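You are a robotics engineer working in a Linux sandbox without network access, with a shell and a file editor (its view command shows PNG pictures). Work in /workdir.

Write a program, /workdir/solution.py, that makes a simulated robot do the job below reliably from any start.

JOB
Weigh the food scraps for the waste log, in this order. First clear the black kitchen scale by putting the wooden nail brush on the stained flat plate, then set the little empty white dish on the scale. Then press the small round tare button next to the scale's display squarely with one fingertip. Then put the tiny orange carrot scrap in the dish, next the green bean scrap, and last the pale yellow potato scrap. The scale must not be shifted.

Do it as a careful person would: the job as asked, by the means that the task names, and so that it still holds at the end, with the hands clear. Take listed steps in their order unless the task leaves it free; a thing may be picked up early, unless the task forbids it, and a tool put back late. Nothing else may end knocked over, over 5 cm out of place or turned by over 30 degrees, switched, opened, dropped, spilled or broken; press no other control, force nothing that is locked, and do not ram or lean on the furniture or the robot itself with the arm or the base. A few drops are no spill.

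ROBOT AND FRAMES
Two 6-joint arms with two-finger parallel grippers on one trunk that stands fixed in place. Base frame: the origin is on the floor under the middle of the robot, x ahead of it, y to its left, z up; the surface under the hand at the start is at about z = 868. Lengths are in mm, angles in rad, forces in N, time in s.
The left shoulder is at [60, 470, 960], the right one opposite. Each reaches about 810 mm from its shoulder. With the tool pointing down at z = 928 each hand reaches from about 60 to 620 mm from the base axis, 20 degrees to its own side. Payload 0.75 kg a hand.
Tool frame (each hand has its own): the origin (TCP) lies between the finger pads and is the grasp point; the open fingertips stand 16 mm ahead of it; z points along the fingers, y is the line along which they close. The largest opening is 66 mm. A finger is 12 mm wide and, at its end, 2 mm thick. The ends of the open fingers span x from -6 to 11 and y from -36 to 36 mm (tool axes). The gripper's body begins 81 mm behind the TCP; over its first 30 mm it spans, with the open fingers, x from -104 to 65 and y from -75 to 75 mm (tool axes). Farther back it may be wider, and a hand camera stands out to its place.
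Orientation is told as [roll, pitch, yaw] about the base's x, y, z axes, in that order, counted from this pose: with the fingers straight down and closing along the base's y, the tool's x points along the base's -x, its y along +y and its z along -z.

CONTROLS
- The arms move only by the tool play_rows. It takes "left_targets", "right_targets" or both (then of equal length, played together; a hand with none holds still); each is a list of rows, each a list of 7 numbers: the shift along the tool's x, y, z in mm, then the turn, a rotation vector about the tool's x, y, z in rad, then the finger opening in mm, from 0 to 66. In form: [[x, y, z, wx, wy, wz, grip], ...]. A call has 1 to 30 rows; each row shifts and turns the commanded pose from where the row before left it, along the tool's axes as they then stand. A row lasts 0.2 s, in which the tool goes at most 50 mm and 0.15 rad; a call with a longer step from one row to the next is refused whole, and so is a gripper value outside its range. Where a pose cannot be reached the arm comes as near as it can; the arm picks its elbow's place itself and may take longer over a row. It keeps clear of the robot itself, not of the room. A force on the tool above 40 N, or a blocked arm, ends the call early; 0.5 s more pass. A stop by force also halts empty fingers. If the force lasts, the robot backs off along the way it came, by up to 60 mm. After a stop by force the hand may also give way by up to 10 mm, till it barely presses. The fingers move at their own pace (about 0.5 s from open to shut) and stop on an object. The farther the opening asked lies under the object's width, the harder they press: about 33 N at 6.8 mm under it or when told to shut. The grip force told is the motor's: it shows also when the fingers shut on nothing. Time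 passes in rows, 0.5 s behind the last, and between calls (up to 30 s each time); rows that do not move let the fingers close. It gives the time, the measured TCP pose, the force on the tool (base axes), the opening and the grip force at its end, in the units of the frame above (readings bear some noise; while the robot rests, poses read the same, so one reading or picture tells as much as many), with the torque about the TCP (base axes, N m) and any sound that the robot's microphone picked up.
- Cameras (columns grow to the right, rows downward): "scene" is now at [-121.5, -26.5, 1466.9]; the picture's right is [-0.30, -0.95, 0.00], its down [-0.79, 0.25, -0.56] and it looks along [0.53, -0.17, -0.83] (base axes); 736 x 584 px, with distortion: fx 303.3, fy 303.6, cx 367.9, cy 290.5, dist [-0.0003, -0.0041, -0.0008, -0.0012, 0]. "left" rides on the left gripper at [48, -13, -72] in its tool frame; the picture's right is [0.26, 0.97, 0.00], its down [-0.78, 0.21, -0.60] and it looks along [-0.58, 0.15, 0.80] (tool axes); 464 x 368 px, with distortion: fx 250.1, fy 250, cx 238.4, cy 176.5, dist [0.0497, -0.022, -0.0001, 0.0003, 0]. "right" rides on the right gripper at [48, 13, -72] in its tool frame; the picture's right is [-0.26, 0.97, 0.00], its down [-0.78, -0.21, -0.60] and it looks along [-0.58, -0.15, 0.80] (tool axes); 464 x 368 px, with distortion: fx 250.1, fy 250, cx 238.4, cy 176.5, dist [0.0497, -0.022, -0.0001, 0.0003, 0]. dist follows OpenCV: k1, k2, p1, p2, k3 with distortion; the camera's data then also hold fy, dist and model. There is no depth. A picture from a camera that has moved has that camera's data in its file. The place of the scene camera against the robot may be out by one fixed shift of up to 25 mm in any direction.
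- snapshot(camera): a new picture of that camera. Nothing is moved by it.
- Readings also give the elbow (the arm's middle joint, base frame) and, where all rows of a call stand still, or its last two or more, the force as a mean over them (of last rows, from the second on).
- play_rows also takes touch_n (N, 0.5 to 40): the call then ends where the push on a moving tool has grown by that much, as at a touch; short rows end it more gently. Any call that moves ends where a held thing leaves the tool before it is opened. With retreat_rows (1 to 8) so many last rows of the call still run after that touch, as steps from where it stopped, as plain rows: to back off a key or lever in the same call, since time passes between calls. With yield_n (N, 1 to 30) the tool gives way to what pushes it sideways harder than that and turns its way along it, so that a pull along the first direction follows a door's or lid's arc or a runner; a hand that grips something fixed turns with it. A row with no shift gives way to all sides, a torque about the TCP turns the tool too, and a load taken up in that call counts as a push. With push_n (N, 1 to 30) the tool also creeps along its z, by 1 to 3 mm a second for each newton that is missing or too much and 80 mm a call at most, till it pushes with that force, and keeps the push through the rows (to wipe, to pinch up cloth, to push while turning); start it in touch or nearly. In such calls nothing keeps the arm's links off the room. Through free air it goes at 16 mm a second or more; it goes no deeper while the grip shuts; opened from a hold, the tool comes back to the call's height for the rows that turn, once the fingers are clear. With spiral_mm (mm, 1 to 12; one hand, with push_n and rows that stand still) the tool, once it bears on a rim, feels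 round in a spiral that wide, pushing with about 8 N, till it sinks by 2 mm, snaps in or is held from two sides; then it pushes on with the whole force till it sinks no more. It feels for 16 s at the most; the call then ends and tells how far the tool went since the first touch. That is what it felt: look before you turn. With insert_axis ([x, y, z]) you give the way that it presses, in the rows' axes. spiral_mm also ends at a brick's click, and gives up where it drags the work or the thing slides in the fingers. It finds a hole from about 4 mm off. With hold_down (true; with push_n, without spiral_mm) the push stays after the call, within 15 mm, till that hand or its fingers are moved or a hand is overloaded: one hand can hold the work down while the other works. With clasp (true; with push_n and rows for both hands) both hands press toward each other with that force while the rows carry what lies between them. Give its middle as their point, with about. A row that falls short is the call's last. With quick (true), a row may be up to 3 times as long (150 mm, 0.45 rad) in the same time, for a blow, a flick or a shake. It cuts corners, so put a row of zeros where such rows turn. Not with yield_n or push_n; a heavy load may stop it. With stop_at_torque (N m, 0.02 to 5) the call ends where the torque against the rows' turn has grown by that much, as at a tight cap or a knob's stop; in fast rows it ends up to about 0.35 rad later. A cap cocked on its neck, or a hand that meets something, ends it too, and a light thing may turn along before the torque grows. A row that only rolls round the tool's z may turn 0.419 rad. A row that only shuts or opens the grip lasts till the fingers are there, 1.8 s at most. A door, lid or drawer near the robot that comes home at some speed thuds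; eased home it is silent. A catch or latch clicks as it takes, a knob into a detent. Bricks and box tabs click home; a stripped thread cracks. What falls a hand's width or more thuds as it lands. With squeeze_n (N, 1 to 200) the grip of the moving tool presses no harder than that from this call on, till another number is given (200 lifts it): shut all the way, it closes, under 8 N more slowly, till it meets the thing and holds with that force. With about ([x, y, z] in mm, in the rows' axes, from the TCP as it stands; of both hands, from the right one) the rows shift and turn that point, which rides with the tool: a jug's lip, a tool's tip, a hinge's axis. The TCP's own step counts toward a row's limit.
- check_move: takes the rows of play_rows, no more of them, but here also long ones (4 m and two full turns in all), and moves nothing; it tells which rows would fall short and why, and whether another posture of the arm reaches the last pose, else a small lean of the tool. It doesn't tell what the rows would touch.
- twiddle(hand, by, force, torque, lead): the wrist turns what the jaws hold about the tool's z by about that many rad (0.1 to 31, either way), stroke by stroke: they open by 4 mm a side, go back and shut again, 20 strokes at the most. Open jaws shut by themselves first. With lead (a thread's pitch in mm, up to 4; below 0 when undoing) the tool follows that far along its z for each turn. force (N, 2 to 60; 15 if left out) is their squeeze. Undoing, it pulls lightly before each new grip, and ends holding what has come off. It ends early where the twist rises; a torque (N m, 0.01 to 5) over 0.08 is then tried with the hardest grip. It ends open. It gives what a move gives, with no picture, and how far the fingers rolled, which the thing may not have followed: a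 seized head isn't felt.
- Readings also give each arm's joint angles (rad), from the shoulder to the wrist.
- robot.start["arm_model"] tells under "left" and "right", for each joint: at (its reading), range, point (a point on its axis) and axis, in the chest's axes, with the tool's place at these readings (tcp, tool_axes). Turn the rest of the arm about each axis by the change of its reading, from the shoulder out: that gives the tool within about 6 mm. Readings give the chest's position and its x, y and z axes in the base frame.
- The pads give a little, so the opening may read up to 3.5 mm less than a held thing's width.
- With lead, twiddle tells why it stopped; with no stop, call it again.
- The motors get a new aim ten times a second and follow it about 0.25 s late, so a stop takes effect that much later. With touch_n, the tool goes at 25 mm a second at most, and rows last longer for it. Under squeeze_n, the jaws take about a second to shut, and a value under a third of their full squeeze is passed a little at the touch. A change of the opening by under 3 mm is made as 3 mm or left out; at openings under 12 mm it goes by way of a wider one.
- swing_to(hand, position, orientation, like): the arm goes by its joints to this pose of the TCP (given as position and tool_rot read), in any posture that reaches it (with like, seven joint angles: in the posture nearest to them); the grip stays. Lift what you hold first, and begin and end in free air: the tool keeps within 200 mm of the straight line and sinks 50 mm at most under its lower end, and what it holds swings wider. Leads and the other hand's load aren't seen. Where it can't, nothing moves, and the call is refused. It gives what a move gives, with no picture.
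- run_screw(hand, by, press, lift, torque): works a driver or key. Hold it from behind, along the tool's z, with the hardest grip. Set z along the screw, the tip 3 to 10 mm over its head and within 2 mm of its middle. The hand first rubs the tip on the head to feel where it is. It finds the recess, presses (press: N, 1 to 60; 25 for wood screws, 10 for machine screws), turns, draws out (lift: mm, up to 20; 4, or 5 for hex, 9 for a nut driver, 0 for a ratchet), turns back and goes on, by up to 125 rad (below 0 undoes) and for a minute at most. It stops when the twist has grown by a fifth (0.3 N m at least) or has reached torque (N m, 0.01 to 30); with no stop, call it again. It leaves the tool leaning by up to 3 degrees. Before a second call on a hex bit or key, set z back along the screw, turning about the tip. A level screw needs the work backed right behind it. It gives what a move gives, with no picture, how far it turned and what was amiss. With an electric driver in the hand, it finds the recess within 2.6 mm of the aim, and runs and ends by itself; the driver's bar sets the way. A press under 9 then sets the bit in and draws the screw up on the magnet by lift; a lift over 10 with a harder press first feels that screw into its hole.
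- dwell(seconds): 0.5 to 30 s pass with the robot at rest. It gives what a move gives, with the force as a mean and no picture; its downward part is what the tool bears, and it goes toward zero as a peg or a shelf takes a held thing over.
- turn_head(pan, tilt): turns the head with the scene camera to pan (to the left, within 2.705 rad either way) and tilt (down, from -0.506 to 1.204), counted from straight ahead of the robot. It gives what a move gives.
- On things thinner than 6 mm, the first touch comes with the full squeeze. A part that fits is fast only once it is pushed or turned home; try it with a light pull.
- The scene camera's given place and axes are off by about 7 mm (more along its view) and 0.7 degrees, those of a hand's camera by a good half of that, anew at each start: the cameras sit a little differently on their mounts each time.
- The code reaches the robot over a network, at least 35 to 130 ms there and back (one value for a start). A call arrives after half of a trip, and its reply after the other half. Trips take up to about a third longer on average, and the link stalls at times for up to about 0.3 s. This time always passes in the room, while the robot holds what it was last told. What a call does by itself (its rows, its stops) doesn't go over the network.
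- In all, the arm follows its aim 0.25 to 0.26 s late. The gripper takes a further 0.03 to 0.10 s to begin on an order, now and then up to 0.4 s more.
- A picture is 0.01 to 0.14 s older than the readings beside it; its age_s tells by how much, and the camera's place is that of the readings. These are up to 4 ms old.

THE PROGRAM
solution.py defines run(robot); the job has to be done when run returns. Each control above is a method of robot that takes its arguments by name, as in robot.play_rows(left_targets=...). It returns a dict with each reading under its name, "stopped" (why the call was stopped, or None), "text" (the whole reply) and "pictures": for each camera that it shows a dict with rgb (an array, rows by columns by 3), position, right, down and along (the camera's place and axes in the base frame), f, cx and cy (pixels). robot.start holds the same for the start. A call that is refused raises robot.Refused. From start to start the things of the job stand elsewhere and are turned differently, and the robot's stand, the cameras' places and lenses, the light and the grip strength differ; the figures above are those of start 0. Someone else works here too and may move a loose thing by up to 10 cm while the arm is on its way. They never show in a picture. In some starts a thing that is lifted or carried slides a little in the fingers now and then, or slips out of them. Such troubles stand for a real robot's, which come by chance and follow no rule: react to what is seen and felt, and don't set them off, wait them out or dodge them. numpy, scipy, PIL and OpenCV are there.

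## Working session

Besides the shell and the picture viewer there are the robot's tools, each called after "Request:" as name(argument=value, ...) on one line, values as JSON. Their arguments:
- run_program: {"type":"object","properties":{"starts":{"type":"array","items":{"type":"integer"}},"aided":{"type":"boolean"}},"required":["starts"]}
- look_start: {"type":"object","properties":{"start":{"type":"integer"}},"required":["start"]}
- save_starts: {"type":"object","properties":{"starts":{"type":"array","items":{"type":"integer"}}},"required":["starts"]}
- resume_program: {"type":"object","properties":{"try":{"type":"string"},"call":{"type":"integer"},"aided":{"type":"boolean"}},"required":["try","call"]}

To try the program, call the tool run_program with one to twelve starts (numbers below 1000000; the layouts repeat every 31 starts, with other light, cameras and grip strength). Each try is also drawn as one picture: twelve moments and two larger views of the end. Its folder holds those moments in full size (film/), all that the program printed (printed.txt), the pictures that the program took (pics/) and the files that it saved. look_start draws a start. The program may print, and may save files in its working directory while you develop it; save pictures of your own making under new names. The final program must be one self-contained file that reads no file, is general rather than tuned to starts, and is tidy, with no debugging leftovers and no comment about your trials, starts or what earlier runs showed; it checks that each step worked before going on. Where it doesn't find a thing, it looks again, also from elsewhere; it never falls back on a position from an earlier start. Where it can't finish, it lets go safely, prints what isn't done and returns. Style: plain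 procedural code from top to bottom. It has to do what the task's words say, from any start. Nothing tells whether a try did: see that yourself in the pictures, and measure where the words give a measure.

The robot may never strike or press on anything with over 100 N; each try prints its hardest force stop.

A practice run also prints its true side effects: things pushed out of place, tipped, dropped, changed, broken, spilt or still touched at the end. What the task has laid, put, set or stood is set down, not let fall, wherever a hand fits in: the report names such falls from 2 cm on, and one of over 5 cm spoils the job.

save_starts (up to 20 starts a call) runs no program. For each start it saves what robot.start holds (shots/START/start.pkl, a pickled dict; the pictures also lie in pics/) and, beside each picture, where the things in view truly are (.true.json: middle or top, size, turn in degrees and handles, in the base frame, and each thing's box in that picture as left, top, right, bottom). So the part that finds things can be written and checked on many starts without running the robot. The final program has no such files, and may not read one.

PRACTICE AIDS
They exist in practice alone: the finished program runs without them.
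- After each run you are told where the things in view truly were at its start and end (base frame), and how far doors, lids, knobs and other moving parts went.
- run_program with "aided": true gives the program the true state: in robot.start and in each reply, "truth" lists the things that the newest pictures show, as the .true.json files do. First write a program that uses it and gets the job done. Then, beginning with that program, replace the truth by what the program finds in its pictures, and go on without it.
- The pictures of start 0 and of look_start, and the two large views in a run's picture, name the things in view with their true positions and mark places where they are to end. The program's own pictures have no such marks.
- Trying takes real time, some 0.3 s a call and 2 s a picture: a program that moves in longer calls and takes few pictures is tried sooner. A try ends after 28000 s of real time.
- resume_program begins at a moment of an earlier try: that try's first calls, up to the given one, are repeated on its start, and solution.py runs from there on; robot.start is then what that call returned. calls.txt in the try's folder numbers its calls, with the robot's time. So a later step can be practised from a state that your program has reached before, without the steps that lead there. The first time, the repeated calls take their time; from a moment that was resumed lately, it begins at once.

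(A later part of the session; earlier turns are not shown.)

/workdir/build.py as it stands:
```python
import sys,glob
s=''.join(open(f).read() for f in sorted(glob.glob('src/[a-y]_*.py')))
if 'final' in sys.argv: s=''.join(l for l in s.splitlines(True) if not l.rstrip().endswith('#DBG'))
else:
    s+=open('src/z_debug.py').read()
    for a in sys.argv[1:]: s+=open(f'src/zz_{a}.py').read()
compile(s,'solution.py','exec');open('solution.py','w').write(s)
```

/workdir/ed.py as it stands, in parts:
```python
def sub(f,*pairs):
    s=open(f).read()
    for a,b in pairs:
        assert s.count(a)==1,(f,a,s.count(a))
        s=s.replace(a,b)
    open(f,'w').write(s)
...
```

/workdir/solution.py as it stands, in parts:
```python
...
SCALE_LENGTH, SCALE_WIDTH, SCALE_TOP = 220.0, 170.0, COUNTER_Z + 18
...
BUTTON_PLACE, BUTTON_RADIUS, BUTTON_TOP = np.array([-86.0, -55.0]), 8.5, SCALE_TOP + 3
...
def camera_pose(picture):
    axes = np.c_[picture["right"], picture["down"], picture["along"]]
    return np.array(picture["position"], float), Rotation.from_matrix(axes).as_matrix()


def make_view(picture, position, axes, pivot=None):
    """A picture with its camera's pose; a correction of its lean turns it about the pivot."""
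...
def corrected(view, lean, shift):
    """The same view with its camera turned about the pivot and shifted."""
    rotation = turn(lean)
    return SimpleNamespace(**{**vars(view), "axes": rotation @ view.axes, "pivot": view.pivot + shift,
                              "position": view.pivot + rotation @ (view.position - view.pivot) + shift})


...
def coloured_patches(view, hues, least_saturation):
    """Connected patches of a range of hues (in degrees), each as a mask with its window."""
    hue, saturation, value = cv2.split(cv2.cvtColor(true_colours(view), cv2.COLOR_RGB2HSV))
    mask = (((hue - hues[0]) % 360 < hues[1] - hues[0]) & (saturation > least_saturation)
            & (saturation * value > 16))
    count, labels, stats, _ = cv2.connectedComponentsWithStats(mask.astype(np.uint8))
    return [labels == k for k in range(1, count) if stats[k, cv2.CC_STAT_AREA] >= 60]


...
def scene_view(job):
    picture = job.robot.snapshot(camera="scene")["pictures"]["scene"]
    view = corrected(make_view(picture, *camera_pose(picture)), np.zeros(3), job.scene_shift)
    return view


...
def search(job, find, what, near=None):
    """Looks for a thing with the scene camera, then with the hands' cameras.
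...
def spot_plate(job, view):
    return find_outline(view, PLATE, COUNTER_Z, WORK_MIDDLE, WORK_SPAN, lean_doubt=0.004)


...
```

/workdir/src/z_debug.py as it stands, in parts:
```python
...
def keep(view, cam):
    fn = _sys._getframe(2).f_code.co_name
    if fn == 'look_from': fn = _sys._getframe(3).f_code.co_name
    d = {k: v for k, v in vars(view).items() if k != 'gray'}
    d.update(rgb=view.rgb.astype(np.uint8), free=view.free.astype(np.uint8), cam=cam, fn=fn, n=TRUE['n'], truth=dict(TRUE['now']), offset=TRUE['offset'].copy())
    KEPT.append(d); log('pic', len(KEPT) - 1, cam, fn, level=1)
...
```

```bash
cd /workdir && grep -n "#DBG" src/*.py | wc -l; grep -n -B3 -A4 "def scene_view" src/d_job.py; cat > /tmp/unused.py <<'EOF'
import ast,collections,builtins,re
src=open('solution.py').read()
t=ast.parse(src)
loads=collections.Counter(n.id for n in ast.walk(t) if isinstance(n,ast.Name) and isinstance(n.ctx,ast.Load))
top=set()
for n in t.body:
    if isinstance(n,(ast.FunctionDef,ast.ClassDef)): top.add(n.name)
    elif isinstance(n,ast.Assign):
        for x in ast.walk(n):
            if isinstance(x,ast.Name) and isinstance(x.ctx,ast.Store): top.add(x.id)
    elif isinstance(n,(ast.Import,ast.ImportFrom)):
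        for a in n.names: top.add(a.asname or a.name)
print('unused top',[k for k in top if not loads[k]])
for f in t.body:
    if isinstance(f,ast.FunctionDef):
        st={x.id for x in ast.walk(f) if isinstance(x,ast.Name) and isinstance(x.ctx,ast.Store)}
        args={a.arg for x in ast.walk(f) if isinstance(x,(ast.FunctionDef,ast.Lambda)) for a in x.args.args+([x.args.kwarg] if x.args.kwarg else [])}
        inner={x.name for x in ast.walk(f) if isinstance(x,ast.FunctionDef) and x is not f}
        exc={x.name for x in ast.walk(f) if isinstance(x,ast.ExceptHandler)}
        ld={x.id for x in ast.walk(f) if isinstance(x,ast.Name) and isinstance(x.ctx,ast.Load)}
        u=(st|args|inner)-ld-{'_'}
        und=ld-st-args-inner-top-set(dir(builtins))-exc
        if u or und: print(f.name,'unused',u,'undefined',und)
kw=collections.Counter(k.arg for n in ast.walk(t) if isinstance(n,ast.Call) and getattr(n.func,'id','')=='SimpleNamespace' for k in n.keywords if k.arg)
al={n.attr for n in ast.walk(t) if isinstance(n,ast.Attribute) and isinstance(n.ctx,ast.Load)}
ast_={n.attr for n in ast.walk(t) if isinstance(n,ast.Attribute) and isinstance(n.ctx,ast.Store)}
print('unused attrs',(set(kw)|ast_)-al)
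EOF
python3 /tmp/unused.py
```

```text
50
19-    return COUNTER_Z
20-
21-
22:def scene_view(job):
23-    picture = job.robot.snapshot(camera="scene")["pictures"]["scene"]
24-    view = corrected(make_view(picture, *camera_pose(picture)), np.zeros(3), job.scene_shift)
25-    keep(view, 'scene')  #DBG
26-    return view
unused top ['BUTTON_RADIUS', 'run']
spot_plate unused {'job'} undefined set()
take_dish unused {'job'} undefined set()
unused attrs set()
```

```bash
cd /workdir && cp -r src src_old5 && grep -n "spot_plate\|take_dish\|BUTTON_RADIUS" src/*.py; sed -n '/^def take_dish/,/^def put_dish/p' src/d_job.py; cat ed.py; grep -n "def keep" -A14 src/z_debug.py
```

```text
src/a_head.py:20:BUTTON_PLACE, BUTTON_RADIUS, BUTTON_TOP = np.array([-86.0, -55.0]), 8.5, SCALE_TOP + 3
src/d_job.py:149:def spot_plate(job, view):
src/d_job.py:282:        plate = spot_plate(job, scene_view(job))
src/d_job.py:295:        job.plate = search(job, lambda view: spot_plate(job, view), "plate")
src/d_job.py:344:def take_dish(job, plan, dish):
src/d_job.py:395:        if take_dish(job, plan, job.dish):
src/zz_pinch.py:6:    job.plate = search(job, lambda view: spot_plate(job, view), "plate")
def take_dish(job, plan, dish):
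    """Closes in on the dish by sight and grips its wall; tells whether it is held."""
    arm = plan.arm
    set_jaws(arm, DISH_JAWS)
    position, axes = dish_grip(dish.place, dish.foot, plan.way, plan.side)
    if not travel(arm, position - 110 * axes[:, 2] + 25 * axes[:, 0], axes):
        return False
    seen = find_outline(hand_view(arm), DISH, dish.foot, dish.place, 50, lean_doubt=0.03, height_doubt=6.0)
    log('dish seen', seen and (err('tablet dish', seen.place), seen.share))  #DBG
    if seen is None or distance(seen.place, dish.place) > 48:
        return False
    dish = seen
    adopt(arm, dish)
    position, axes = dish_grip(dish.place, dish.foot, plan.way, plan.side)
    if not move(arm, position - 40 * axes[:, 2], axes, 12.0):
        return False
    seen = find_outline(hand_view(arm), DISH, dish.foot, dish.place, 50, lean_doubt=0.008, share=0.17)
    log('dish still', seen and (seen.place - dish.place, seen.share))  #DBG
    if seen is None or distance(seen.place, dish.place) > 11:
        return False
    if not move(arm, position - 5 * axes[:, 2], axes, 12.0) or feel_down(arm, position[2], position[2] + 1):
        return False
    hand_view(arm)  #DBG
    set_jaws(arm, 0.0)
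    log('dish grip', arm.width, (tool_pose(arm)[0] - position) @ axes)  #DBG
    plan.hold = (tool_pose(arm)[0] - at_height(dish.place, dish.foot), axes)
    return holds(arm) and arm.width < 14


def put_dish(job, plan):
def sub(f,*pairs):
    s=open(f).read()
    for a,b in pairs:
        assert s.count(a)==1,(f,a,s.count(a))
        s=s.replace(a,b)
    open(f,'w').write(s)
def cut(f,a,b,new):
    s=open(f).read();i=s.index(a);j=s.index(b,i) if b else len(s)
    open(f,'w').write(s[:i]+new+s[j:])
A,B,C,D,E=['src/'+n for n in ('a_head.py','b_vision.py','c_arms.py','d_job.py','e_rest.py')]
15:def keep(view, cam):
16-    fn = _sys._getframe(2).f_code.co_name
17-    if fn == 'look_from': fn = _sys._getframe(3).f_code.co_name
18-    d = {k: v for k, v in vars(view).items() if k != 'gray'}
19-    d.update(rgb=view.rgb.astype(np.uint8), free=view.free.astype(np.uint8), cam=cam, fn=fn, n=TRUE['n'], truth=dict(TRUE['now']), offset=TRUE['offset'].copy())
20-    KEPT.append(d); log('pic', len(KEPT) - 1, cam, fn, level=1)
21-REC = []
22-def record(arm, poses, reply):
23-    q = joints_of_pose(arm, *arm.pose, arm.joints)
24-    REC.append(dict(hand=arm.hand, n=TRUE['n'], rows=len(poses), q=q, cmd=joints_of_pose(arm, *arm.aim, q), read=arm.joints, pose=arm.pose, aim=arm.aim,
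25-                    force=reply[arm.hand + '_contact_force'], stopped=reply['stopped'], fn=[_sys._getframe(k).f_code.co_name for k in (2, 3, 4)], width=arm.width, opening=arm.opening))
26-def anchor(job):
27-    if 'kitchen scale' in TRUE['now']: TRUE['offset'][:2] = np.array(TRUE['now']['kitchen scale']['centre'][:2]) - job.scale.place
28-def err(name, place):
29-    t = TRUE['now'].get(name)
```

```bash
cd /workdir && grep -n "BUTTON_RADIUS" src/z*.py; cat > /tmp/x.py <<'EOF'
from ed import *
sub(A,("BUTTON_PLACE, BUTTON_RADIUS, BUTTON_TOP = np.array([-86.0, -55.0]), 8.5, SCALE_TOP + 3","BUTTON_PLACE, BUTTON_TOP = np.array([-86.0, -55.0]), SCALE_TOP + 3"))
sub(B,('"""Connected patches of a range of hues (in degrees), each as a mask with its window."""','"""Connected patches of a range of hues (in degrees), each as a mask."""'))
sub(D,("def spot_plate(job, view):","def spot_plate(view):"),
 ("plate = spot_plate(job, scene_view(job))","plate = spot_plate(scene_view(job))"),
 ('search(job, lambda view: spot_plate(job, view), "plate")','search(job, spot_plate, "plate")'),
 ("def take_dish(job, plan, dish):","def take_dish(plan, dish):"),
 ("if take_dish(job, plan, job.dish):","if take_dish(plan, job.dish):"),
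 ("""    view = corrected(make_view(picture, *camera_pose(picture)), np.zeros(3), job.scene_shift)
    keep(view, 'scene')  #DBG
    return view
""","""    keep(corrected(make_view(picture, *camera_pose(picture)), np.zeros(3), job.scene_shift), 'scene')  #DBG
    return corrected(make_view(picture, *camera_pose(picture)), np.zeros(3), job.scene_shift)
"""))
sub('src/zz_pinch.py',('search(job, lambda view: spot_plate(job, view), "plate")','search(job, spot_plate, "plate")'))
EOF
PYTHONPATH=.:$PYTHONPATH python3 /tmp/x.py && python3 build.py final && python3 /tmp/unused.py; grep -n "take_dish\|spot_plate" src/z*.py; awk 'length>120{print FILENAME": "FNR": "length}' solution.py; cp solution.py final_v1.py
```

```text
unused top ['run']
unused attrs set()
src/zz_pinch.py:6:    job.plate = search(job, spot_plate, "plate")
```

Request:
run_program(starts=[100,101,102,103,104,105,106,107,108,109,110,111], aided=false)

```text
start 100: the program ran to its end; ended at 382 s after 255 calls; force stops 0; side effects: none; picture: runs/030_start100/film.png
truly, at the start (base frame, mm): nail brush middle [398.0, -182.0, 903.0], turned -93.0 degrees; used plate middle [644.0, -120.0, 878.0], turned -168.0 degrees; tablet dish middle [396.0, 121.0, 883.0], turned 25.0 degrees; kitchen scale pan top [398.0, -182.0, 886.0], turned -93.0 degrees; kitchen scale tare button middle [292.0, -232.0, 887.0], slid to -0.0 (shut 0.0, open 2.0); carrot scrap middle [399.0, -346.0, 871.0], turned -143.0 degrees; bean scrap middle [494.0, -379.0, 871.0], turned -128.0 degrees; potato scrap middle [496.0, -506.0, 871.0], turned 162.0 degrees; kitchen scale middle [380.0, -181.0, 877.0], turned -93.0 degrees; dial middle [340.0, -439.0, 916.0], turned to 0.0 degrees (shut 0.0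, open 355.0); kitchen timer middle [340.0, -439.0, 885.0], turned -90.0 degrees
truly, at the end (base frame, mm): nail brush middle [647.0, -124.0, 891.0], turned -149.0 degrees; used plate middle [644.0, -120.0, 878.0], turned -168.0 degrees; tablet dish middle [396.0, -176.0, 901.0], turned 8.0 degrees; kitchen scale pan top [398.0, -182.0, 886.0], turned -93.0 degrees; kitchen scale tare button middle [292.0, -232.0, 887.0], slid to -0.0 (shut 0.0, open 2.0); carrot scrap middle [392.0, -160.0, 897.0], turned -135.0 degrees; bean scrap middle [413.0, -181.0, 897.0], turned -137.0 degrees; potato scrap middle [388.0, -184.0, 897.0], turned -137.0 degrees; kitchen scale middle [380.0, -181.0, 877.0], turned -93.0 degrees; dial middle [340.0, -439.0, 916.0], turned to 0.0 degrees (shut 0.0, open 355.0); kitchen timer middle [340.0, -439.0, 885.0], turned -90.0 degrees
truly, parts that move: kitchen scale tare button slides from 0 (shut) to 2 (open) mm: -0 at the start, -0 to 2 on the way, -0 at the end; dial turns from 0 (shut) to 355 (open) degrees: 0 at the start, 0 to 0 on the way, 0 at the end; top bench drawer unit drawer slides from 0 (shut) to 475 (open) mm: 0 at the start, 0 to 0 on the way, 0 at the end; second bench drawer unit drawer slides from 0 (shut) to 475 (open) mm: 0 at the start, 0 to 0 on the way, 0 at the end; red stop button slides from 0 (shut) to 4 (open) mm: -0 at the start, -0 to -0 on the way, -0 at the end; green wash button slides from 0 (shut) to 4 (open) mm: -0 at the start, -0 to -0 on the way, -0 at the end; left bench cupboard door turns from 0 (shut) to 108 (open) degrees: 0 at the start, 0 to 0 on the way, 0 at the end
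Done: the brush is on the plate, the scale is tared and the three scraps are in the dish.

start 101: the program ran to its end; ended at 489 s after 346 calls; force stops 0; side effects: none; picture: runs/030_start101/film.png
truly, at the start (base frame, mm): nail brush middle [366.0, 48.0, 903.0], turned -91.0 degrees; used plate middle [600.0, 66.0, 878.0], turned -90.0 degrees; tablet dish middle [463.0, 270.0, 883.0], turned -61.0 degrees; kitchen scale pan top [366.0, 48.0, 886.0], turned -91.0 degrees; kitchen scale tare button middle [261.0, -5.0, 887.0], slid to -0.0 (shut 0.0, open 2.0); carrot scrap middle [271.0, -61.0, 871.0], turned 161.0 degrees; bean scrap middle [429.0, -194.0, 871.0], turned -40.0 degrees; potato scrap middle [454.0, -287.0, 871.0], turned 106.0 degrees; kitchen scale middle [348.0, 48.0, 877.0], turned -91.0 degrees; dial middle [340.0, -214.0, 916.0], turned to 0.0 degrees (shut 0.0, open 355.0); kitchen timer middle [340.0, -214.0, 885.0], turned -90.0 degrees; top bench drawer unit drawer middle [518.0, 200.0, 744.0], slid to 0.0 (shut 0.0, open 475.0)
truly, at the end (base frame, mm): nail brush middle [611.0, 69.0, 891.0], turned -37.0 degrees; used plate middle [600.0, 66.0, 878.0], turned -90.0 degrees; tablet dish middle [374.0, 49.0, 901.0], turned -88.0 degrees; kitchen scale pan top [366.0, 48.0, 886.0], turned -91.0 degrees; kitchen scale tare button middle [261.0, -5.0, 887.0], slid to -0.0 (shut 0.0, open 2.0); carrot scrap middle [396.0, 58.0, 897.0], turned 149.0 degrees; bean scrap middle [370.0, 40.0, 897.0], turned -124.0 degrees; potato scrap middle [372.0, 70.0, 897.0], turned 72.0 degrees; kitchen scale middle [348.0, 48.0, 877.0], turned -91.0 degrees; dial middle [340.0, -214.0, 916.0], turned to 0.0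 degrees (shut 0.0, open 355.0); kitchen timer middle [340.0, -214.0, 885.0], turned -90.0 degrees
truly, parts that move: kitchen scale tare button slides from 0 (shut) to 2 (open) mm: -0 at the start, -0 to 2 on the way, -0 at the end; dial turns from 0 (shut) to 355 (open) degrees: 0 at the start, 0 to 0 on the way, 0 at the end; top bench drawer unit drawer slides from 0 (shut) to 475 (open) mm: 0 at the start, 0 to 0 on the way, 0 at the end; second bench drawer unit drawer slides from 0 (shut) to 475 (open) mm: 0 at the start, 0 to 0 on the way, 0 at the end; red stop button slides from 0 (shut) to 4 (open) mm: -0 at the start, -0 to -0 on the way, -0 at the end; green wash button slides from 0 (shut) to 4 (open) mm: -0 at the start, -0 to -0 on the way, -0 at the end; belt switch turns from 0 (shut) to 50 (open) degrees: 0 at the start, 0 to 0 on the way, 0 at the end; third bench drawer unit drawer slides from 0 (shut) to 475 (open) mm: 0 at the start, 0 to 0 on the way, 0 at the end
Done: the brush is on the plate, the scale is tared and the three scraps are in the dish.

start 102: the program ran to its end; ended at 579 s after 398 calls; force stops 0; side effects: none; picture: runs/030_start102/film.png
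truly, at the start (base frame, mm): nail brush middle [368.0, 64.0, 903.0], turned -94.0 degrees; used plate middle [600.0, 80.0, 878.0], turned -90.0 degrees; tablet dish middle [421.0, 315.0, 883.0], turned 40.0 degrees; kitchen scale pan top [368.0, 64.0, 886.0], turned -94.0 degrees; kitchen scale tare button middle [261.0, 15.0, 887.0], slid to -0.0 (shut 0.0, open 2.0); carrot scrap middle [483.0, -119.0, 871.0], turned 106.0 degrees; bean scrap middle [456.0, -164.0, 871.0], turned 71.0 degrees; potato scrap middle [419.0, -181.0, 871.0], turned 155.0 degrees; kitchen scale middle [350.0, 65.0, 877.0], turned -94.0 degrees; dial middle [340.0, -200.0, 916.0], turned to 0.0 degrees (shut 0.0, open 355.0); kitchen timer middle [340.0, -200.0, 885.0], turned -90.0 degrees; top bench drawer unit drawer middle [518.0, 200.0, 744.0], slid to 0.0 (shut 0.0, open 475.0)
truly, at the end (base frame, mm): nail brush middle [606.0, 85.0, 891.0], turned -35.0 degrees; used plate middle [600.0, 80.0, 878.0], turned -90.0 degrees; tablet dish middle [372.0, 74.0, 901.0], turned 8.0 degrees; kitchen scale pan top [368.0, 64.0, 886.0], turned -94.0 degrees; kitchen scale tare button middle [261.0, 15.0, 887.0], slid to -0.0 (shut 0.0, open 2.0); carrot scrap middle [397.0, 84.0, 897.0], turned -131.0 degrees; bean scrap middle [373.0, 59.0, 897.0], turned -40.0 degrees; potato scrap middle [363.0, 89.0, 897.0], turned 65.0 degrees; kitchen scale middle [350.0, 65.0, 877.0], turned -94.0 degrees; dial middle [340.0, -200.0, 916.0], turned to 0.0 degrees (shut 0.0, open 355.0); kitchen timer middle [340.0, -200.0, 885.0], turned -90.0 degrees
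truly, parts that move: kitchen scale tare button slides from 0 (shut) to 2 (open) mm: -0 at the start, -0 to 2 on the way, -0 at the end; dial turns from 0 (shut) to 355 (open) degrees: 0 at the start, 0 to 0 on the way, 0 at the end; top bench drawer unit drawer slides from 0 (shut) to 475 (open) mm: 0 at the start, 0 to 0 on the way, 0 at the end; second bench drawer unit drawer slides from 0 (shut) to 475 (open) mm: 0 at the start, 0 to 0 on the way, 0 at the end; red stop button slides from 0 (shut) to 4 (open) mm: -0 at the start, -0 to -0 on the way, -0 at the end; green wash button slides from 0 (shut) to 4 (open) mm: -0 at the start, -0 to -0 on the way, -0 at the end; belt switch turns from 0 (shut) to 50 (open) degrees: 0 at the start, 0 to 0 on the way, 0 at the end; left bench cupboard door turns from 0 (shut) to 108 (open) degrees: 0 at the start, 0 to 0 on the way, 0 at the end
Done: the brush is on the plate, the scale is tared and the three scraps are in the dish.

start 103: the program ran to its end; ended at 483 s after 341 calls; force stops 0; side effects: none; picture: runs/030_start103/film.png
truly, at the start (base frame, mm): nail brush middle [348.0, 22.0, 903.0], turned -90.0 degrees; used plate middle [605.0, 40.0, 878.0], turned 102.0 degrees; tablet dish middle [381.0, 270.0, 883.0], turned 102.0 degrees; kitchen scale pan top [348.0, 22.0, 886.0], turned -90.0 degrees; kitchen scale tare button middle [244.0, -33.0, 887.0], slid to -0.0 (shut 0.0, open 2.0); carrot scrap middle [446.0, -156.0, 871.0], turned -57.0 degrees; bean scrap middle [299.0, -170.0, 871.0], turned 119.0 degrees; potato scrap middle [363.0, -288.0, 871.0], turned -104.0 degrees; kitchen scale middle [330.0, 22.0, 877.0], turned -90.0 degrees; dial middle [290.0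, -258.0, 916.0], turned to 0.0 degrees (shut 0.0, open 355.0); kitchen timer middle [290.0, -258.0, 885.0], turned -90.0 degrees; top bench drawer unit drawer middle [468.0, 150.0, 744.0], slid to 0.0 (shut 0.0, open 475.0)
truly, at the end (base frame, mm): nail brush middle [606.0, 38.0, 891.0], turned -38.0 degrees; used plate middle [605.0, 40.0, 878.0], turned 102.0 degrees; tablet dish middle [351.0, 17.0, 901.0], turned 73.0 degrees; kitchen scale pan top [348.0, 22.0, 886.0], turned -90.0 degrees; kitchen scale tare button middle [244.0, -33.0, 887.0], slid to -0.0 (shut 0.0, open 2.0); carrot scrap middle [369.0, 27.0, 897.0], turned -118.0 degrees; bean scrap middle [347.0, 11.0, 897.0], turned 63.0 degrees; potato scrap middle [348.0, 41.0, 897.0], turned 155.0 degrees; kitchen scale middle [330.0, 22.0, 877.0], turned -90.0 degrees; dial middle [290.0, -258.0, 916.0], turned to 0.0 degrees (shut 0.0, open 355.0); kitchen timer middle [290.0, -258.0, 885.0], turned -90.0 degrees
truly, parts that move: kitchen scale tare button slides from 0 (shut) to 2 (open) mm: -0 at the start, -0 to 2 on the way, -0 at the end; dial turns from 0 (shut) to 355 (open) degrees: 0 at the start, 0 to 0 on the way, 0 at the end; top bench drawer unit drawer slides from 0 (shut) to 475 (open) mm: 0 at the start, 0 to 0 on the way, 0 at the end; second bench drawer unit drawer slides from 0 (shut) to 475 (open) mm: 0 at the start, 0 to 0 on the way, 0 at the end; red stop button slides from 0 (shut) to 4 (open) mm: -0 at the start, -0 to -0 on the way, -0 at the end; green wash button slides from 0 (shut) to 4 (open) mm: -0 at the start, -0 to -0 on the way, -0 at the end; belt switch turns from 0 (shut) to 50 (open) degrees: 0 at the start, 0 to 0 on the way, 0 at the end; main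 switch turns from 0 (shut) to 90 (open) degrees: 0 at the start, 0 to 0 on the way, 0 at the end
Done: the brush is on the plate, the scale is tared and the three scraps are in the dish.

start 104: the program ran to its end; ended at 407 s after 250 calls; force stops 0; side effects: none; picture: runs/030_start104/film.png
truly, at the start (base frame, mm): nail brush middle [298.0, 0.0, 903.0], turned -90.0 degrees; used plate middle [582.0, 39.0, 878.0], turned 40.0 degrees; tablet dish middle [320.0, 211.0, 883.0], turned 25.0 degrees; kitchen scale pan top [298.0, 0.0, 886.0], turned -90.0 degrees; kitchen scale tare button middle [194.0, -55.0, 887.0], slid to -0.0 (shut 0.0, open 2.0); carrot scrap middle [306.0, -226.0, 871.0], turned 145.0 degrees; bean scrap middle [272.0, -183.0, 871.0], turned 72.0 degrees; potato scrap middle [460.0, -315.0, 871.0], turned -49.0 degrees; kitchen scale middle [280.0, 0.0, 877.0], turned -90.0 degrees; dial middle [240.0, -280.0, 916.0], turned to 0.0 degrees (shut 0.0, open 355.0); kitchen timer middle [240.0, -280.0, 885.0], turned -90.0 degrees; top bench drawer unit drawer middle [468.0, 200.0, 744.0], slid to 0.0 (shut 0.0, open 475.0)
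truly, at the end (base frame, mm): nail brush middle [576.0, 43.0, 891.0], turned -40.0 degrees; used plate middle [582.0, 39.0, 878.0], turned 40.0 degrees; tablet dish middle [286.0, 1.0, 901.0], turned 7.0 degrees; kitchen scale pan top [298.0, 0.0, 886.0], turned -90.0 degrees; kitchen scale tare button middle [194.0, -55.0, 887.0], slid to -0.0 (shut 0.0, open 2.0); carrot scrap middle [287.0, 15.0, 897.0], turned 72.0 degrees; bean scrap middle [304.0, 7.0, 897.0], turned 66.0 degrees; potato scrap middle [281.0, -9.0, 897.0], turned 66.0 degrees; kitchen scale middle [280.0, 0.0, 877.0], turned -90.0 degrees; dial middle [240.0, -280.0, 916.0], turned to 0.0 degrees (shut 0.0, open 355.0); kitchen timer middle [240.0, -280.0, 885.0], turned -90.0 degrees
truly, parts that move: kitchen scale tare button slides from 0 (shut) to 2 (open) mm: -0 at the start, -0 to 2 on the way, -0 at the end; dial turns from 0 (shut) to 355 (open) degrees: 0 at the start, 0 to 0 on the way, 0 at the end; top bench drawer unit drawer slides from 0 (shut) to 475 (open) mm: 0 at the start, 0 to 0 on the way, 0 at the end; second bench drawer unit drawer slides from 0 (shut) to 475 (open) mm: 0 at the start, 0 to 0 on the way, 0 at the end; red stop button slides from 0 (shut) to 4 (open) mm: -0 at the start, -0 to -0 on the way, -0 at the end; green wash button slides from 0 (shut) to 4 (open) mm: -0 at the start, -0 to -0 on the way, -0 at the end; belt switch turns from 0 (shut) to 50 (open) degrees: 0 at the start, 0 to 0 on the way, 0 at the end; left bench cupboard door turns from 0 (shut) to 108 (open) degrees: 0 at the start, 0 to 0 on the way, 0 at the end
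Done: the brush is on the plate, the scale is tared and the three scraps are in the dish.

start 105: the program ran to its end; ended at 496 s after 329 calls; force stops 0; side effects: none; picture: runs/030_start105/film.png
truly, at the start (base frame, mm): nail brush middle [398.0, 52.0, 903.0], turned -90.0 degrees; used plate middle [651.0, 65.0, 878.0], turned 74.0 degrees; tablet dish middle [401.0, 289.0, 883.0], turned -74.0 degrees; kitchen scale pan top [398.0, 52.0, 886.0], turned -90.0 degrees; kitchen scale tare button middle [294.0, -3.0, 887.0], slid to -0.0 (shut 0.0, open 2.0); carrot scrap middle [337.0, -62.0, 871.0], turned 53.0 degrees; bean scrap middle [440.0, -203.0, 871.0], turned 93.0 degrees; potato scrap middle [461.0, -68.0, 871.0], turned 32.0 degrees; kitchen scale middle [380.0, 52.0, 877.0], turned -90.0 degrees; dial middle [340.0, -228.0, 916.0], turned to 0.0 degrees (shut 0.0, open 355.0); kitchen timer middle [340.0, -228.0, 885.0], turned -90.0 degrees; top bench drawer unit drawer middle [518.0, 200.0, 744.0], slid to 0.0 (shut 0.0, open 475.0)
truly, at the end (base frame, mm): nail brush middle [641.0, 74.0, 891.0], turned -35.0 degrees; used plate middle [651.0, 65.0, 878.0], turned 74.0 degrees; tablet dish middle [393.0, 60.0, 901.0], turned -100.0 degrees; kitchen scale pan top [398.0, 52.0, 886.0], turned -90.0 degrees; kitchen scale tare button middle [294.0, -3.0, 887.0], slid to -0.0 (shut 0.0, open 2.0); carrot scrap middle [415.0, 64.0, 897.0], turned 58.0 degrees; bean scrap middle [397.0, 47.0, 897.0], turned 53.0 degrees; potato scrap middle [389.0, 75.0, 897.0], turned 35.0 degrees; kitchen scale middle [380.0, 52.0, 877.0], turned -90.0 degrees; dial middle [340.0, -228.0, 916.0], turned to 0.0 degrees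 (shut 0.0, open 355.0); kitchen timer middle [340.0, -228.0, 885.0], turned -90.0 degrees
truly, parts that move: kitchen scale tare button slides from 0 (shut) to 2 (open) mm: -0 at the start, -0 to 2 on the way, -0 at the end; dial turns from 0 (shut) to 355 (open) degrees: 0 at the start, 0 to 0 on the way, 0 at the end; top bench drawer unit drawer slides from 0 (shut) to 475 (open) mm: 0 at the start, 0 to 0 on the way, 0 at the end; second bench drawer unit drawer slides from 0 (shut) to 475 (open) mm: 0 at the start, 0 to 0 on the way, 0 at the end; red stop button slides from 0 (shut) to 4 (open) mm: -0 at the start, -0 to -0 on the way, -0 at the end; green wash button slides from 0 (shut) to 4 (open) mm: -0 at the start, -0 to -0 on the way, -0 at the end; belt switch turns from 0 (shut) to 50 (open) degrees: 0 at the start, 0 to 0 on the way, 0 at the end; left bench cupboard door turns from 0 (shut) to 108 (open) degrees: 0 at the start, 0 to 0 on the way, 0 at the end
Done: the brush is on the plate, the scale is tared and the three scraps are in the dish.

start 106: the program ran to its end; ended at 468 s after 304 calls; force stops 0; side effects: none; picture: runs/030_start106/film.png
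truly, at the start (base frame, mm): nail brush middle [325.0, 40.0, 903.0], turned -75.0 degrees; used plate middle [550.0, 13.0, 878.0], turned -90.0 degrees; tablet dish middle [358.0, 265.0, 883.0], turned -144.0 degrees; kitchen scale pan top [325.0, 40.0, 886.0], turned -75.0 degrees; kitchen scale tare button middle [239.0, -40.0, 887.0], slid to -0.0 (shut 0.0, open 2.0); carrot scrap middle [451.0, -119.0, 871.0], turned -158.0 degrees; bean scrap middle [396.0, -167.0, 871.0], turned -36.0 degrees; potato scrap middle [365.0, -132.0, 871.0], turned -75.0 degrees; kitchen scale middle [308.0, 35.0, 877.0], turned -75.0 degrees; dial middle [290.0, -267.0, 916.0], turned to 0.0 degrees (shut 0.0, open 355.0); kitchen timer middle [290.0, -267.0, 885.0], turned -90.0 degrees; top bench drawer unit drawer middle [468.0, 150.0, 744.0], slid to 0.0 (shut 0.0, open 475.0)
truly, at the end (base frame, mm): nail brush middle [545.0, 13.0, 891.0], turned -44.0 degrees; used plate middle [550.0, 13.0, 878.0], turned -90.0 degrees; tablet dish middle [315.0, 50.0, 901.0], turned -171.0 degrees; kitchen scale pan top [325.0, 40.0, 886.0], turned -75.0 degrees; kitchen scale tare button middle [239.0, -40.0, 887.0], slid to -0.0 (shut 0.0, open 2.0); carrot scrap middle [335.0, 54.0, 897.0], turned -121.0 degrees; bean scrap middle [311.0, 38.0, 897.0], turned 59.0 degrees; potato scrap middle [315.0, 70.0, 897.0], turned -120.0 degrees; kitchen scale middle [308.0, 35.0, 877.0], turned -75.0 degrees; dial middle [290.0, -267.0, 916.0], turned to 0.0 degrees (shut 0.0, open 355.0); kitchen timer middle [290.0, -267.0, 885.0], turned -90.0 degrees
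truly, parts that move: kitchen scale tare button slides from 0 (shut) to 2 (open) mm: -0 at the start, -0 to 2 on the way, -0 at the end; dial turns from 0 (shut) to 355 (open) degrees: 0 at the start, 0 to 0 on the way, 0 at the end; top bench drawer unit drawer slides from 0 (shut) to 475 (open) mm: 0 at the start, 0 to 0 on the way, 0 at the end; second bench drawer unit drawer slides from 0 (shut) to 475 (open) mm: 0 at the start, 0 to 0 on the way, 0 at the end; red stop button slides from 0 (shut) to 4 (open) mm: -0 at the start, -0 to -0 on the way, -0 at the end; green wash button slides from 0 (shut) to 4 (open) mm: -0 at the start, -0 to -0 on the way, -0 at the end; belt switch turns from 0 (shut) to 50 (open) degrees: 0 at the start, 0 to 0 on the way, 0 at the end; left bench cupboard door turns from 0 (shut) to 108 (open) degrees: 0 at the start, 0 to 0 on the way, 0 at the end
Done: the brush is on the plate, the scale is tared and the three scraps are in the dish.

start 107: the program ran to its end; ended at 492 s after 357 calls; force stops 0; side effects: none; picture: runs/030_start107/film.png
truly, at the start (base frame, mm): nail brush middle [337.0, 56.0, 903.0], turned -86.0 degrees; used plate middle [550.0, 83.0, 878.0], turned -90.0 degrees; tablet dish middle [358.0, 293.0, 883.0], turned 27.0 degrees; kitchen scale pan top [337.0, 56.0, 886.0], turned -86.0 degrees; kitchen scale tare button middle [237.0, -6.0, 887.0], slid to -0.0 (shut 0.0, open 2.0); carrot scrap middle [209.0, -91.0, 871.0], turned 8.0 degrees; bean scrap middle [406.0, -188.0, 871.0], turned 133.0 degrees; potato scrap middle [345.0, -195.0, 871.0], turned 111.0 degrees; kitchen scale middle [319.0, 55.0, 877.0], turned -86.0 degrees; dial middle [290.0, -197.0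, 916.0], turned to 0.0 degrees (shut 0.0, open 355.0); kitchen timer middle [290.0, -197.0, 885.0], turned -90.0 degrees; top bench drawer unit drawer middle [468.0, 200.0, 744.0], slid to 0.0 (shut 0.0, open 475.0)
truly, at the end (base frame, mm): nail brush middle [550.0, 90.0, 891.0], turned -39.0 degrees; used plate middle [550.0, 83.0, 878.0], turned -90.0 degrees; tablet dish middle [333.0, 56.0, 901.0], turned -2.0 degrees; kitchen scale pan top [337.0, 56.0, 886.0], turned -86.0 degrees; kitchen scale tare button middle [237.0, -6.0, 887.0], slid to -0.0 (shut 0.0, open 2.0); carrot scrap middle [353.0, 63.0, 897.0], turned 63.0 degrees; bean scrap middle [327.0, 46.0, 897.0], turned -118.0 degrees; potato scrap middle [321.0, 78.0, 897.0], turned -129.0 degrees; kitchen scale middle [319.0, 55.0, 877.0], turned -86.0 degrees; dial middle [290.0, -197.0, 916.0], turned to 0.0 degrees (shut 0.0, open 355.0); kitchen timer middle [290.0, -197.0, 885.0], turned -90.0 degrees
truly, parts that move: kitchen scale tare button slides from 0 (shut) to 2 (open) mm: -0 at the start, -0 to 2 on the way, -0 at the end; dial turns from 0 (shut) to 355 (open) degrees: 0 at the start, 0 to 0 on the way, 0 at the end; top bench drawer unit drawer slides from 0 (shut) to 475 (open) mm: 0 at the start, 0 to 0 on the way, 0 at the end; second bench drawer unit drawer slides from 0 (shut) to 475 (open) mm: 0 at the start, 0 to 0 on the way, 0 at the end; red stop button slides from 0 (shut) to 4 (open) mm: -0 at the start, -0 to -0 on the way, -0 at the end; green wash button slides from 0 (shut) to 4 (open) mm: -0 at the start, -0 to -0 on the way, -0 at the end; belt switch turns from 0 (shut) to 50 (open) degrees: 0 at the start, 0 to 0 on the way, 0 at the end; left bench cupboard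 door turns from 0 (shut) to 108 (open) degrees: 0 at the start, 0 to 0 on the way, 0 at the end
Done: the brush is on the plate, the scale is tared and the three scraps are in the dish.

start 108: the program ran to its end; ended at 395 s after 266 calls; force stops 0; side effects: none; picture: runs/030_start108/film.png
truly, at the start (base frame, mm): nail brush middle [360.0, -45.0, 903.0], turned -105.0 degrees; used plate middle [591.0, -65.0, 878.0], turned 178.0 degrees; tablet dish middle [416.0, 175.0, 883.0], turned 100.0 degrees; kitchen scale pan top [360.0, -45.0, 886.0], turned -105.0 degrees; kitchen scale tare button middle [246.0, -72.0, 887.0], slid to -0.0 (shut 0.0, open 2.0); carrot scrap middle [269.0, -211.0, 871.0], turned -81.0 degrees; bean scrap middle [356.0, -282.0, 871.0], turned -136.0 degrees; potato scrap middle [408.0, -309.0, 871.0], turned 111.0 degrees; kitchen scale middle [343.0, -40.0, 877.0], turned -105.0 degrees; dial middle [290.0, -352.0, 916.0], turned to 0.0 degrees (shut 0.0, open 355.0); kitchen timer middle [290.0, -352.0, 885.0], turned -90.0 degrees; top bench drawer unit drawer middle [468.0, 200.0, 744.0], slid to 0.0 (shut 0.0, open 475.0)
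truly, at the end (base frame, mm): nail brush middle [592.0, -64.0, 891.0], turned -144.0 degrees; used plate middle [591.0, -65.0, 878.0], turned 178.0 degrees; tablet dish middle [350.0, -45.0, 901.0], turned 75.0 degrees; kitchen scale pan top [360.0, -45.0, 886.0], turned -105.0 degrees; kitchen scale tare button middle [246.0, -72.0, 887.0], slid to -0.0 (shut 0.0, open 2.0); carrot scrap middle [351.0, -26.0, 897.0], turned -130.0 degrees; bean scrap middle [368.0, -44.0, 897.0], turned -124.0 degrees; potato scrap middle [343.0, -54.0, 897.0], turned 60.0 degrees; kitchen scale middle [343.0, -40.0, 877.0], turned -105.0 degrees; dial middle [290.0, -352.0, 916.0], turned to 0.0 degrees (shut 0.0, open 355.0); kitchen timer middle [290.0, -352.0, 885.0], turned -90.0 degrees
truly, parts that move: kitchen scale tare button slides from 0 (shut) to 2 (open) mm: -0 at the start, -0 to 2 on the way, -0 at the end; dial turns from 0 (shut) to 355 (open) degrees: 0 at the start, 0 to 0 on the way, 0 at the end; top bench drawer unit drawer slides from 0 (shut) to 475 (open) mm: 0 at the start, 0 to 0 on the way, 0 at the end; second bench drawer unit drawer slides from 0 (shut) to 475 (open) mm: 0 at the start, 0 to 0 on the way, 0 at the end; red stop button slides from 0 (shut) to 4 (open) mm: -0 at the start, -0 to -0 on the way, -0 at the end; green wash button slides from 0 (shut) to 4 (open) mm: -0 at the start, -0 to -0 on the way, -0 at the end; left bench cupboard door turns from 0 (shut) to 108 (open) degrees: 0 at the start, 0 to 0 on the way, 0 at the end
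Done: the brush is on the plate, the scale is tared and the three scraps are in the dish.

start 109: the program ran to its end; ended at 400 s after 258 calls; force stops 0; side effects: none; picture: runs/030_start109/film.png
truly, at the start (base frame, mm): nail brush middle [348.0, 31.0, 903.0], turned -90.0 degrees; used plate middle [577.0, 48.0, 878.0], turned -84.0 degrees; tablet dish middle [377.0, 286.0, 883.0], turned 157.0 degrees; kitchen scale pan top [348.0, 31.0, 886.0], turned -90.0 degrees; kitchen scale tare button middle [244.0, -24.0, 887.0], slid to -0.0 (shut 0.0, open 2.0); carrot scrap middle [329.0, -89.0, 871.0], turned -149.0 degrees; bean scrap middle [454.0, -88.0, 871.0], turned -157.0 degrees; potato scrap middle [387.0, -236.0, 871.0], turned -178.0 degrees; kitchen scale middle [330.0, 31.0, 877.0], turned -90.0 degrees; dial middle [290.0, -249.0, 916.0], turned to 0.0 degrees (shut 0.0, open 355.0); kitchen timer middle [290.0, -249.0, 885.0], turned -90.0 degrees; top bench drawer unit drawer middle [468.0, 200.0, 744.0], slid to 0.0 (shut 0.0, open 475.0)
truly, at the end (base frame, mm): nail brush middle [581.0, 56.0, 891.0], turned -39.0 degrees; used plate middle [577.0, 48.0, 878.0], turned -84.0 degrees; tablet dish middle [360.0, 28.0, 901.0], turned 134.0 degrees; kitchen scale pan top [348.0, 31.0, 886.0], turned -90.0 degrees; kitchen scale tare button middle [244.0, -24.0, 887.0], slid to -0.0 (shut 0.0, open 2.0); carrot scrap middle [377.0, 34.0, 897.0], turned -96.0 degrees; bean scrap middle [355.0, 17.0, 897.0], turned -118.0 degrees; potato scrap middle [353.0, 47.0, 897.0], turned -118.0 degrees; kitchen scale middle [330.0, 31.0, 877.0], turned -90.0 degrees; dial middle [290.0, -249.0, 916.0], turned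 to 0.0 degrees (shut 0.0, open 355.0); kitchen timer middle [290.0, -249.0, 885.0], turned -90.0 degrees
truly, parts that move: kitchen scale tare button slides from 0 (shut) to 2 (open) mm: -0 at the start, -0 to 2 on the way, -0 at the end; dial turns from 0 (shut) to 355 (open) degrees: 0 at the start, 0 to 0 on the way, 0 at the end; top bench drawer unit drawer slides from 0 (shut) to 475 (open) mm: 0 at the start, 0 to 0 on the way, 0 at the end; second bench drawer unit drawer slides from 0 (shut) to 475 (open) mm: 0 at the start, 0 to 0 on the way, 0 at the end; red stop button slides from 0 (shut) to 4 (open) mm: -0 at the start, -0 to -0 on the way, -0 at the end; green wash button slides from 0 (shut) to 4 (open) mm: -0 at the start, -0 to -0 on the way, -0 at the end; belt switch turns from 0 (shut) to 50 (open) degrees: 0 at the start, 0 to 0 on the way, 0 at the end; left bench cupboard door turns from 0 (shut) to 108 (open) degrees: 0 at the start, 0 to 0 on the way, 0 at the end
Done: the brush is on the plate, the scale is tared and the three scraps are in the dish.

start 110: the program ran to its end; ended at 374 s after 254 calls; force stops 0; side effects: none; picture: runs/030_start110/film.png
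truly, at the start (base frame, mm): nail brush middle [348.0, 53.0, 903.0], turned -90.0 degrees; used plate middle [635.0, 94.0, 878.0], turned -67.0 degrees; tablet dish middle [397.0, 279.0, 883.0], turned 29.0 degrees; kitchen scale pan top [348.0, 53.0, 886.0], turned -90.0 degrees; kitchen scale tare button middle [244.0, -2.0, 887.0], slid to -0.0 (shut 0.0, open 2.0); carrot scrap middle [430.0, -137.0, 871.0], turned -10.0 degrees; bean scrap middle [378.0, -214.0, 871.0], turned 9.0 degrees; potato scrap middle [423.0, -54.0, 871.0], turned -155.0 degrees; kitchen scale middle [330.0, 53.0, 877.0], turned -90.0 degrees; dial middle [290.0, -227.0, 916.0], turned to 0.0 degrees (shut 0.0, open 355.0); kitchen timer middle [290.0, -227.0, 885.0], turned -90.0 degrees; top bench drawer unit drawer middle [468.0, 300.0, 744.0], slid to 0.0 (shut 0.0, open 475.0)
truly, at the end (base frame, mm): nail brush middle [628.0, 93.0, 891.0], turned -34.0 degrees; used plate middle [635.0, 94.0, 878.0], turned -67.0 degrees; tablet dish middle [355.0, 51.0, 901.0], turned 6.0 degrees; kitchen scale pan top [348.0, 53.0, 886.0], turned -90.0 degrees; kitchen scale tare button middle [244.0, -2.0, 887.0], slid to -0.0 (shut 0.0, open 2.0); carrot scrap middle [373.0, 57.0, 897.0], turned 72.0 degrees; bean scrap middle [347.0, 41.0, 897.0], turned 63.0 degrees; potato scrap middle [346.0, 70.0, 897.0], turned 175.0 degrees; kitchen scale middle [330.0, 53.0, 877.0], turned -90.0 degrees; dial middle [290.0, -227.0, 916.0], turned to 0.0 degrees (shut 0.0, open 355.0); kitchen timer middle [290.0, -227.0, 885.0], turned -90.0 degrees
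truly, parts that move: kitchen scale tare button slides from 0 (shut) to 2 (open) mm: -0 at the start, -0 to 2 on the way, -0 at the end; dial turns from 0 (shut) to 355 (open) degrees: 0 at the start, 0 to 0 on the way, 0 at the end; top bench drawer unit drawer slides from 0 (shut) to 475 (open) mm: 0 at the start, 0 to 0 on the way, 0 at the end; second bench drawer unit drawer slides from 0 (shut) to 475 (open) mm: 0 at the start, 0 to 0 on the way, 0 at the end; red stop button slides from 0 (shut) to 4 (open) mm: -0 at the start, -0 to -0 on the way, -0 at the end; green wash button slides from 0 (shut) to 4 (open) mm: -0 at the start, -0 to -0 on the way, -0 at the end; belt switch turns from 0 (shut) to 50 (open) degrees: 0 at the start, 0 to 0 on the way, 0 at the end; left bench cupboard door turns from 0 (shut) to 108 (open) degrees: 0 at the start, 0 to 0 on the way, 0 at the end
Done: the brush is on the plate, the scale is tared and the three scraps are in the dish.

start 111: the program ran to its end; ended at 396 s after 257 calls; force stops 0; side effects: none; picture: runs/030_start111/film.png
truly, at the start (base frame, mm): nail brush middle [398.0, 20.0, 903.0], turned -90.0 degrees; used plate middle [621.0, 44.0, 878.0], turned 91.0 degrees; tablet dish middle [461.0, 270.0, 883.0], turned -98.0 degrees; kitchen scale pan top [398.0, 20.0, 886.0], turned -90.0 degrees; kitchen scale tare button middle [294.0, -35.0, 887.0], slid to -0.0 (shut 0.0, open 2.0); carrot scrap middle [438.0, -149.0, 871.0], turned 62.0 degrees; bean scrap middle [466.0, -190.0, 871.0], turned -30.0 degrees; potato scrap middle [498.0, -280.0, 871.0], turned 123.0 degrees; kitchen scale middle [380.0, 20.0, 877.0], turned -90.0 degrees; dial middle [340.0,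 -260.0, 916.0], turned to 0.0 degrees (shut 0.0, open 355.0); kitchen timer middle [340.0, -260.0, 885.0], turned -90.0 degrees; top bench drawer unit drawer middle [518.0, 150.0, 744.0], slid to 0.0 (shut 0.0, open 475.0)
truly, at the end (base frame, mm): nail brush middle [619.0, 53.0, 891.0], turned -37.0 degrees; used plate middle [621.0, 44.0, 878.0], turned 91.0 degrees; tablet dish middle [399.0, 20.0, 901.0], turned -125.0 degrees; kitchen scale pan top [398.0, 20.0, 886.0], turned -90.0 degrees; kitchen scale tare button middle [294.0, -35.0, 887.0], slid to -0.0 (shut 0.0, open 2.0); carrot scrap middle [420.0, 29.0, 897.0], turned 53.0 degrees; bean scrap middle [399.0, 7.0, 897.0], turned 52.0 degrees; potato scrap middle [395.0, 40.0, 897.0], turned -123.0 degrees; kitchen scale middle [380.0, 20.0, 877.0], turned -90.0 degrees; dial middle [340.0, -260.0, 916.0], turned to 0.0 degrees (shut 0.0, open 355.0); kitchen timer middle [340.0, -260.0, 885.0], turned -90.0 degrees
truly, parts that move: kitchen scale tare button slides from 0 (shut) to 2 (open) mm: -0 at the start, -0 to 2 on the way, -0 at the end; dial turns from 0 (shut) to 355 (open) degrees: 0 at the start, 0 to 0 on the way, 0 at the end; top bench drawer unit drawer slides from 0 (shut) to 475 (open) mm: 0 at the start, 0 to 0 on the way, 0 at the end; second bench drawer unit drawer slides from 0 (shut) to 475 (open) mm: 0 at the start, 0 to 0 on the way, 0 at the end; red stop button slides from 0 (shut) to 4 (open) mm: -0 at the start, -0 to -0 on the way, -0 at the end; green wash button slides from 0 (shut) to 4 (open) mm: -0 at the start, -0 to -0 on the way, -0 at the end; belt switch turns from 0 (shut) to 50 (open) degrees: 0 at the start, 0 to 0 on the way, 0 at the end; left bench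 cupboard door turns from 0 (shut) to 108 (open) degrees: 0 at the start, 0 to 0 on the way, 0 at the end
Done: the brush is on the plate, the scale is tared and the three scraps are in the dish.
```

View /workdir/runs/030_start102/film.png

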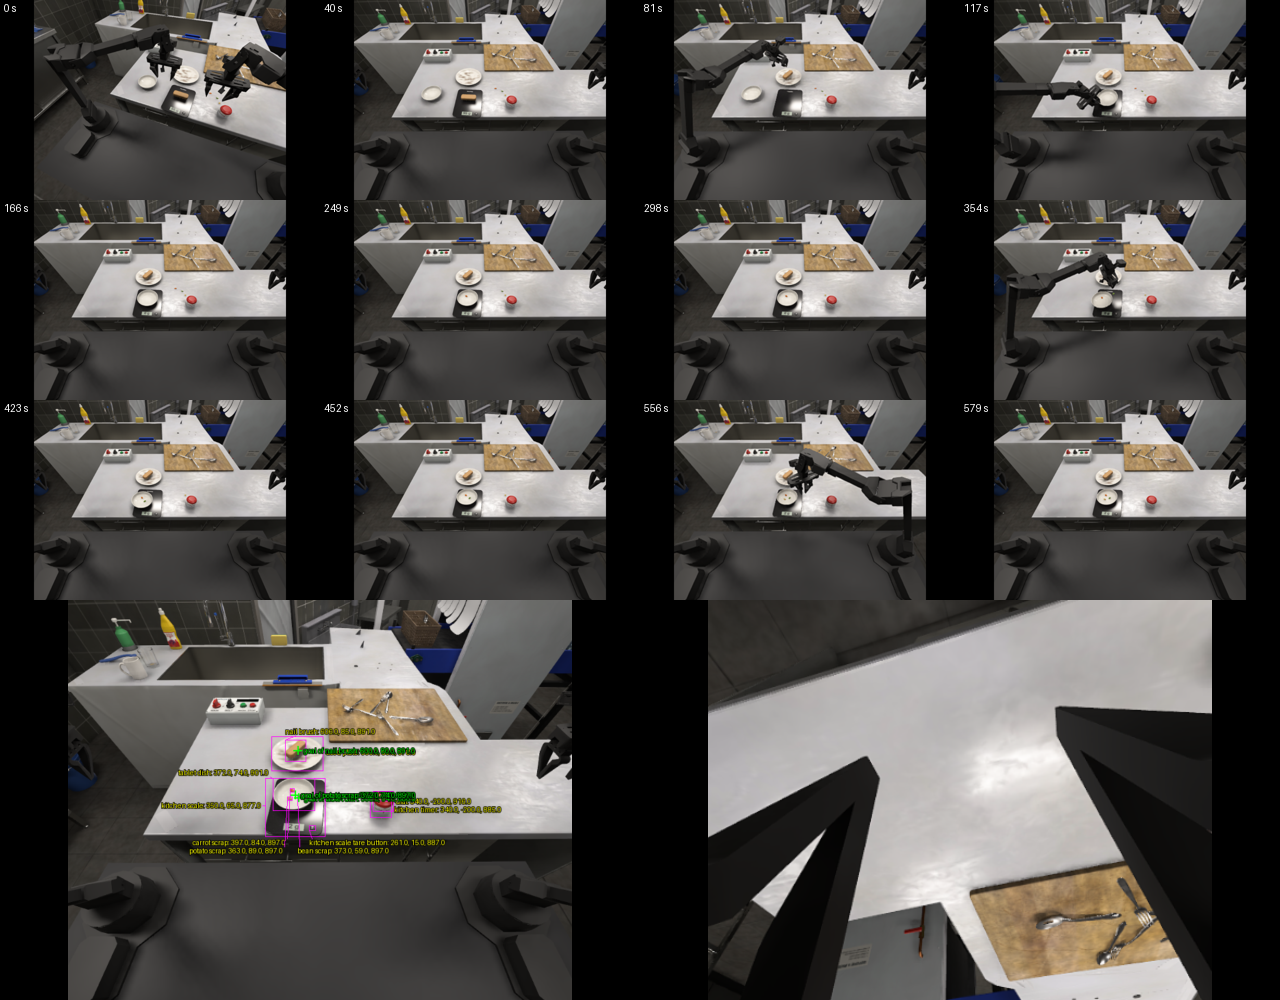

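```bash
cd /workdir; ls runs/030_start102 runs/030_start102/film; ls runs/030_start102/pics | head -8; ls runs/030_start102/pics | wc -l; sed -n 1,12p runs/030_start102/calls.txt | cut -c1-260
```

```text
runs/030_start102:
calls.txt
film
film.png
pics
printed.txt
solution.py

runs/030_start102/film:
00_0s.png
01_40s.png
02_81s.png
03_117s.png
04_166s.png
05_249s.png
06_298s.png
07_354s.png
08_423s.png
09_452s.png
10_556s.png
11_579s.png
000_left.json
000_left.png
000_right.json
000_right.png
000_scene.json
000_scene.png
005_scene.json
005_scene.png
144
1 4.3 s play_rows
2 9.1 s play_rows
3 10.4 s turn_head
4 10.5 s snapshot
5 15.4 s play_rows
6 15.4 s snapshot
7 18.9 s play_rows
8 18.9 s snapshot
9 24.3 s play_rows
10 28.8 s play_rows
11 28.8 s snapshot
12 32.1 s play_rows
```

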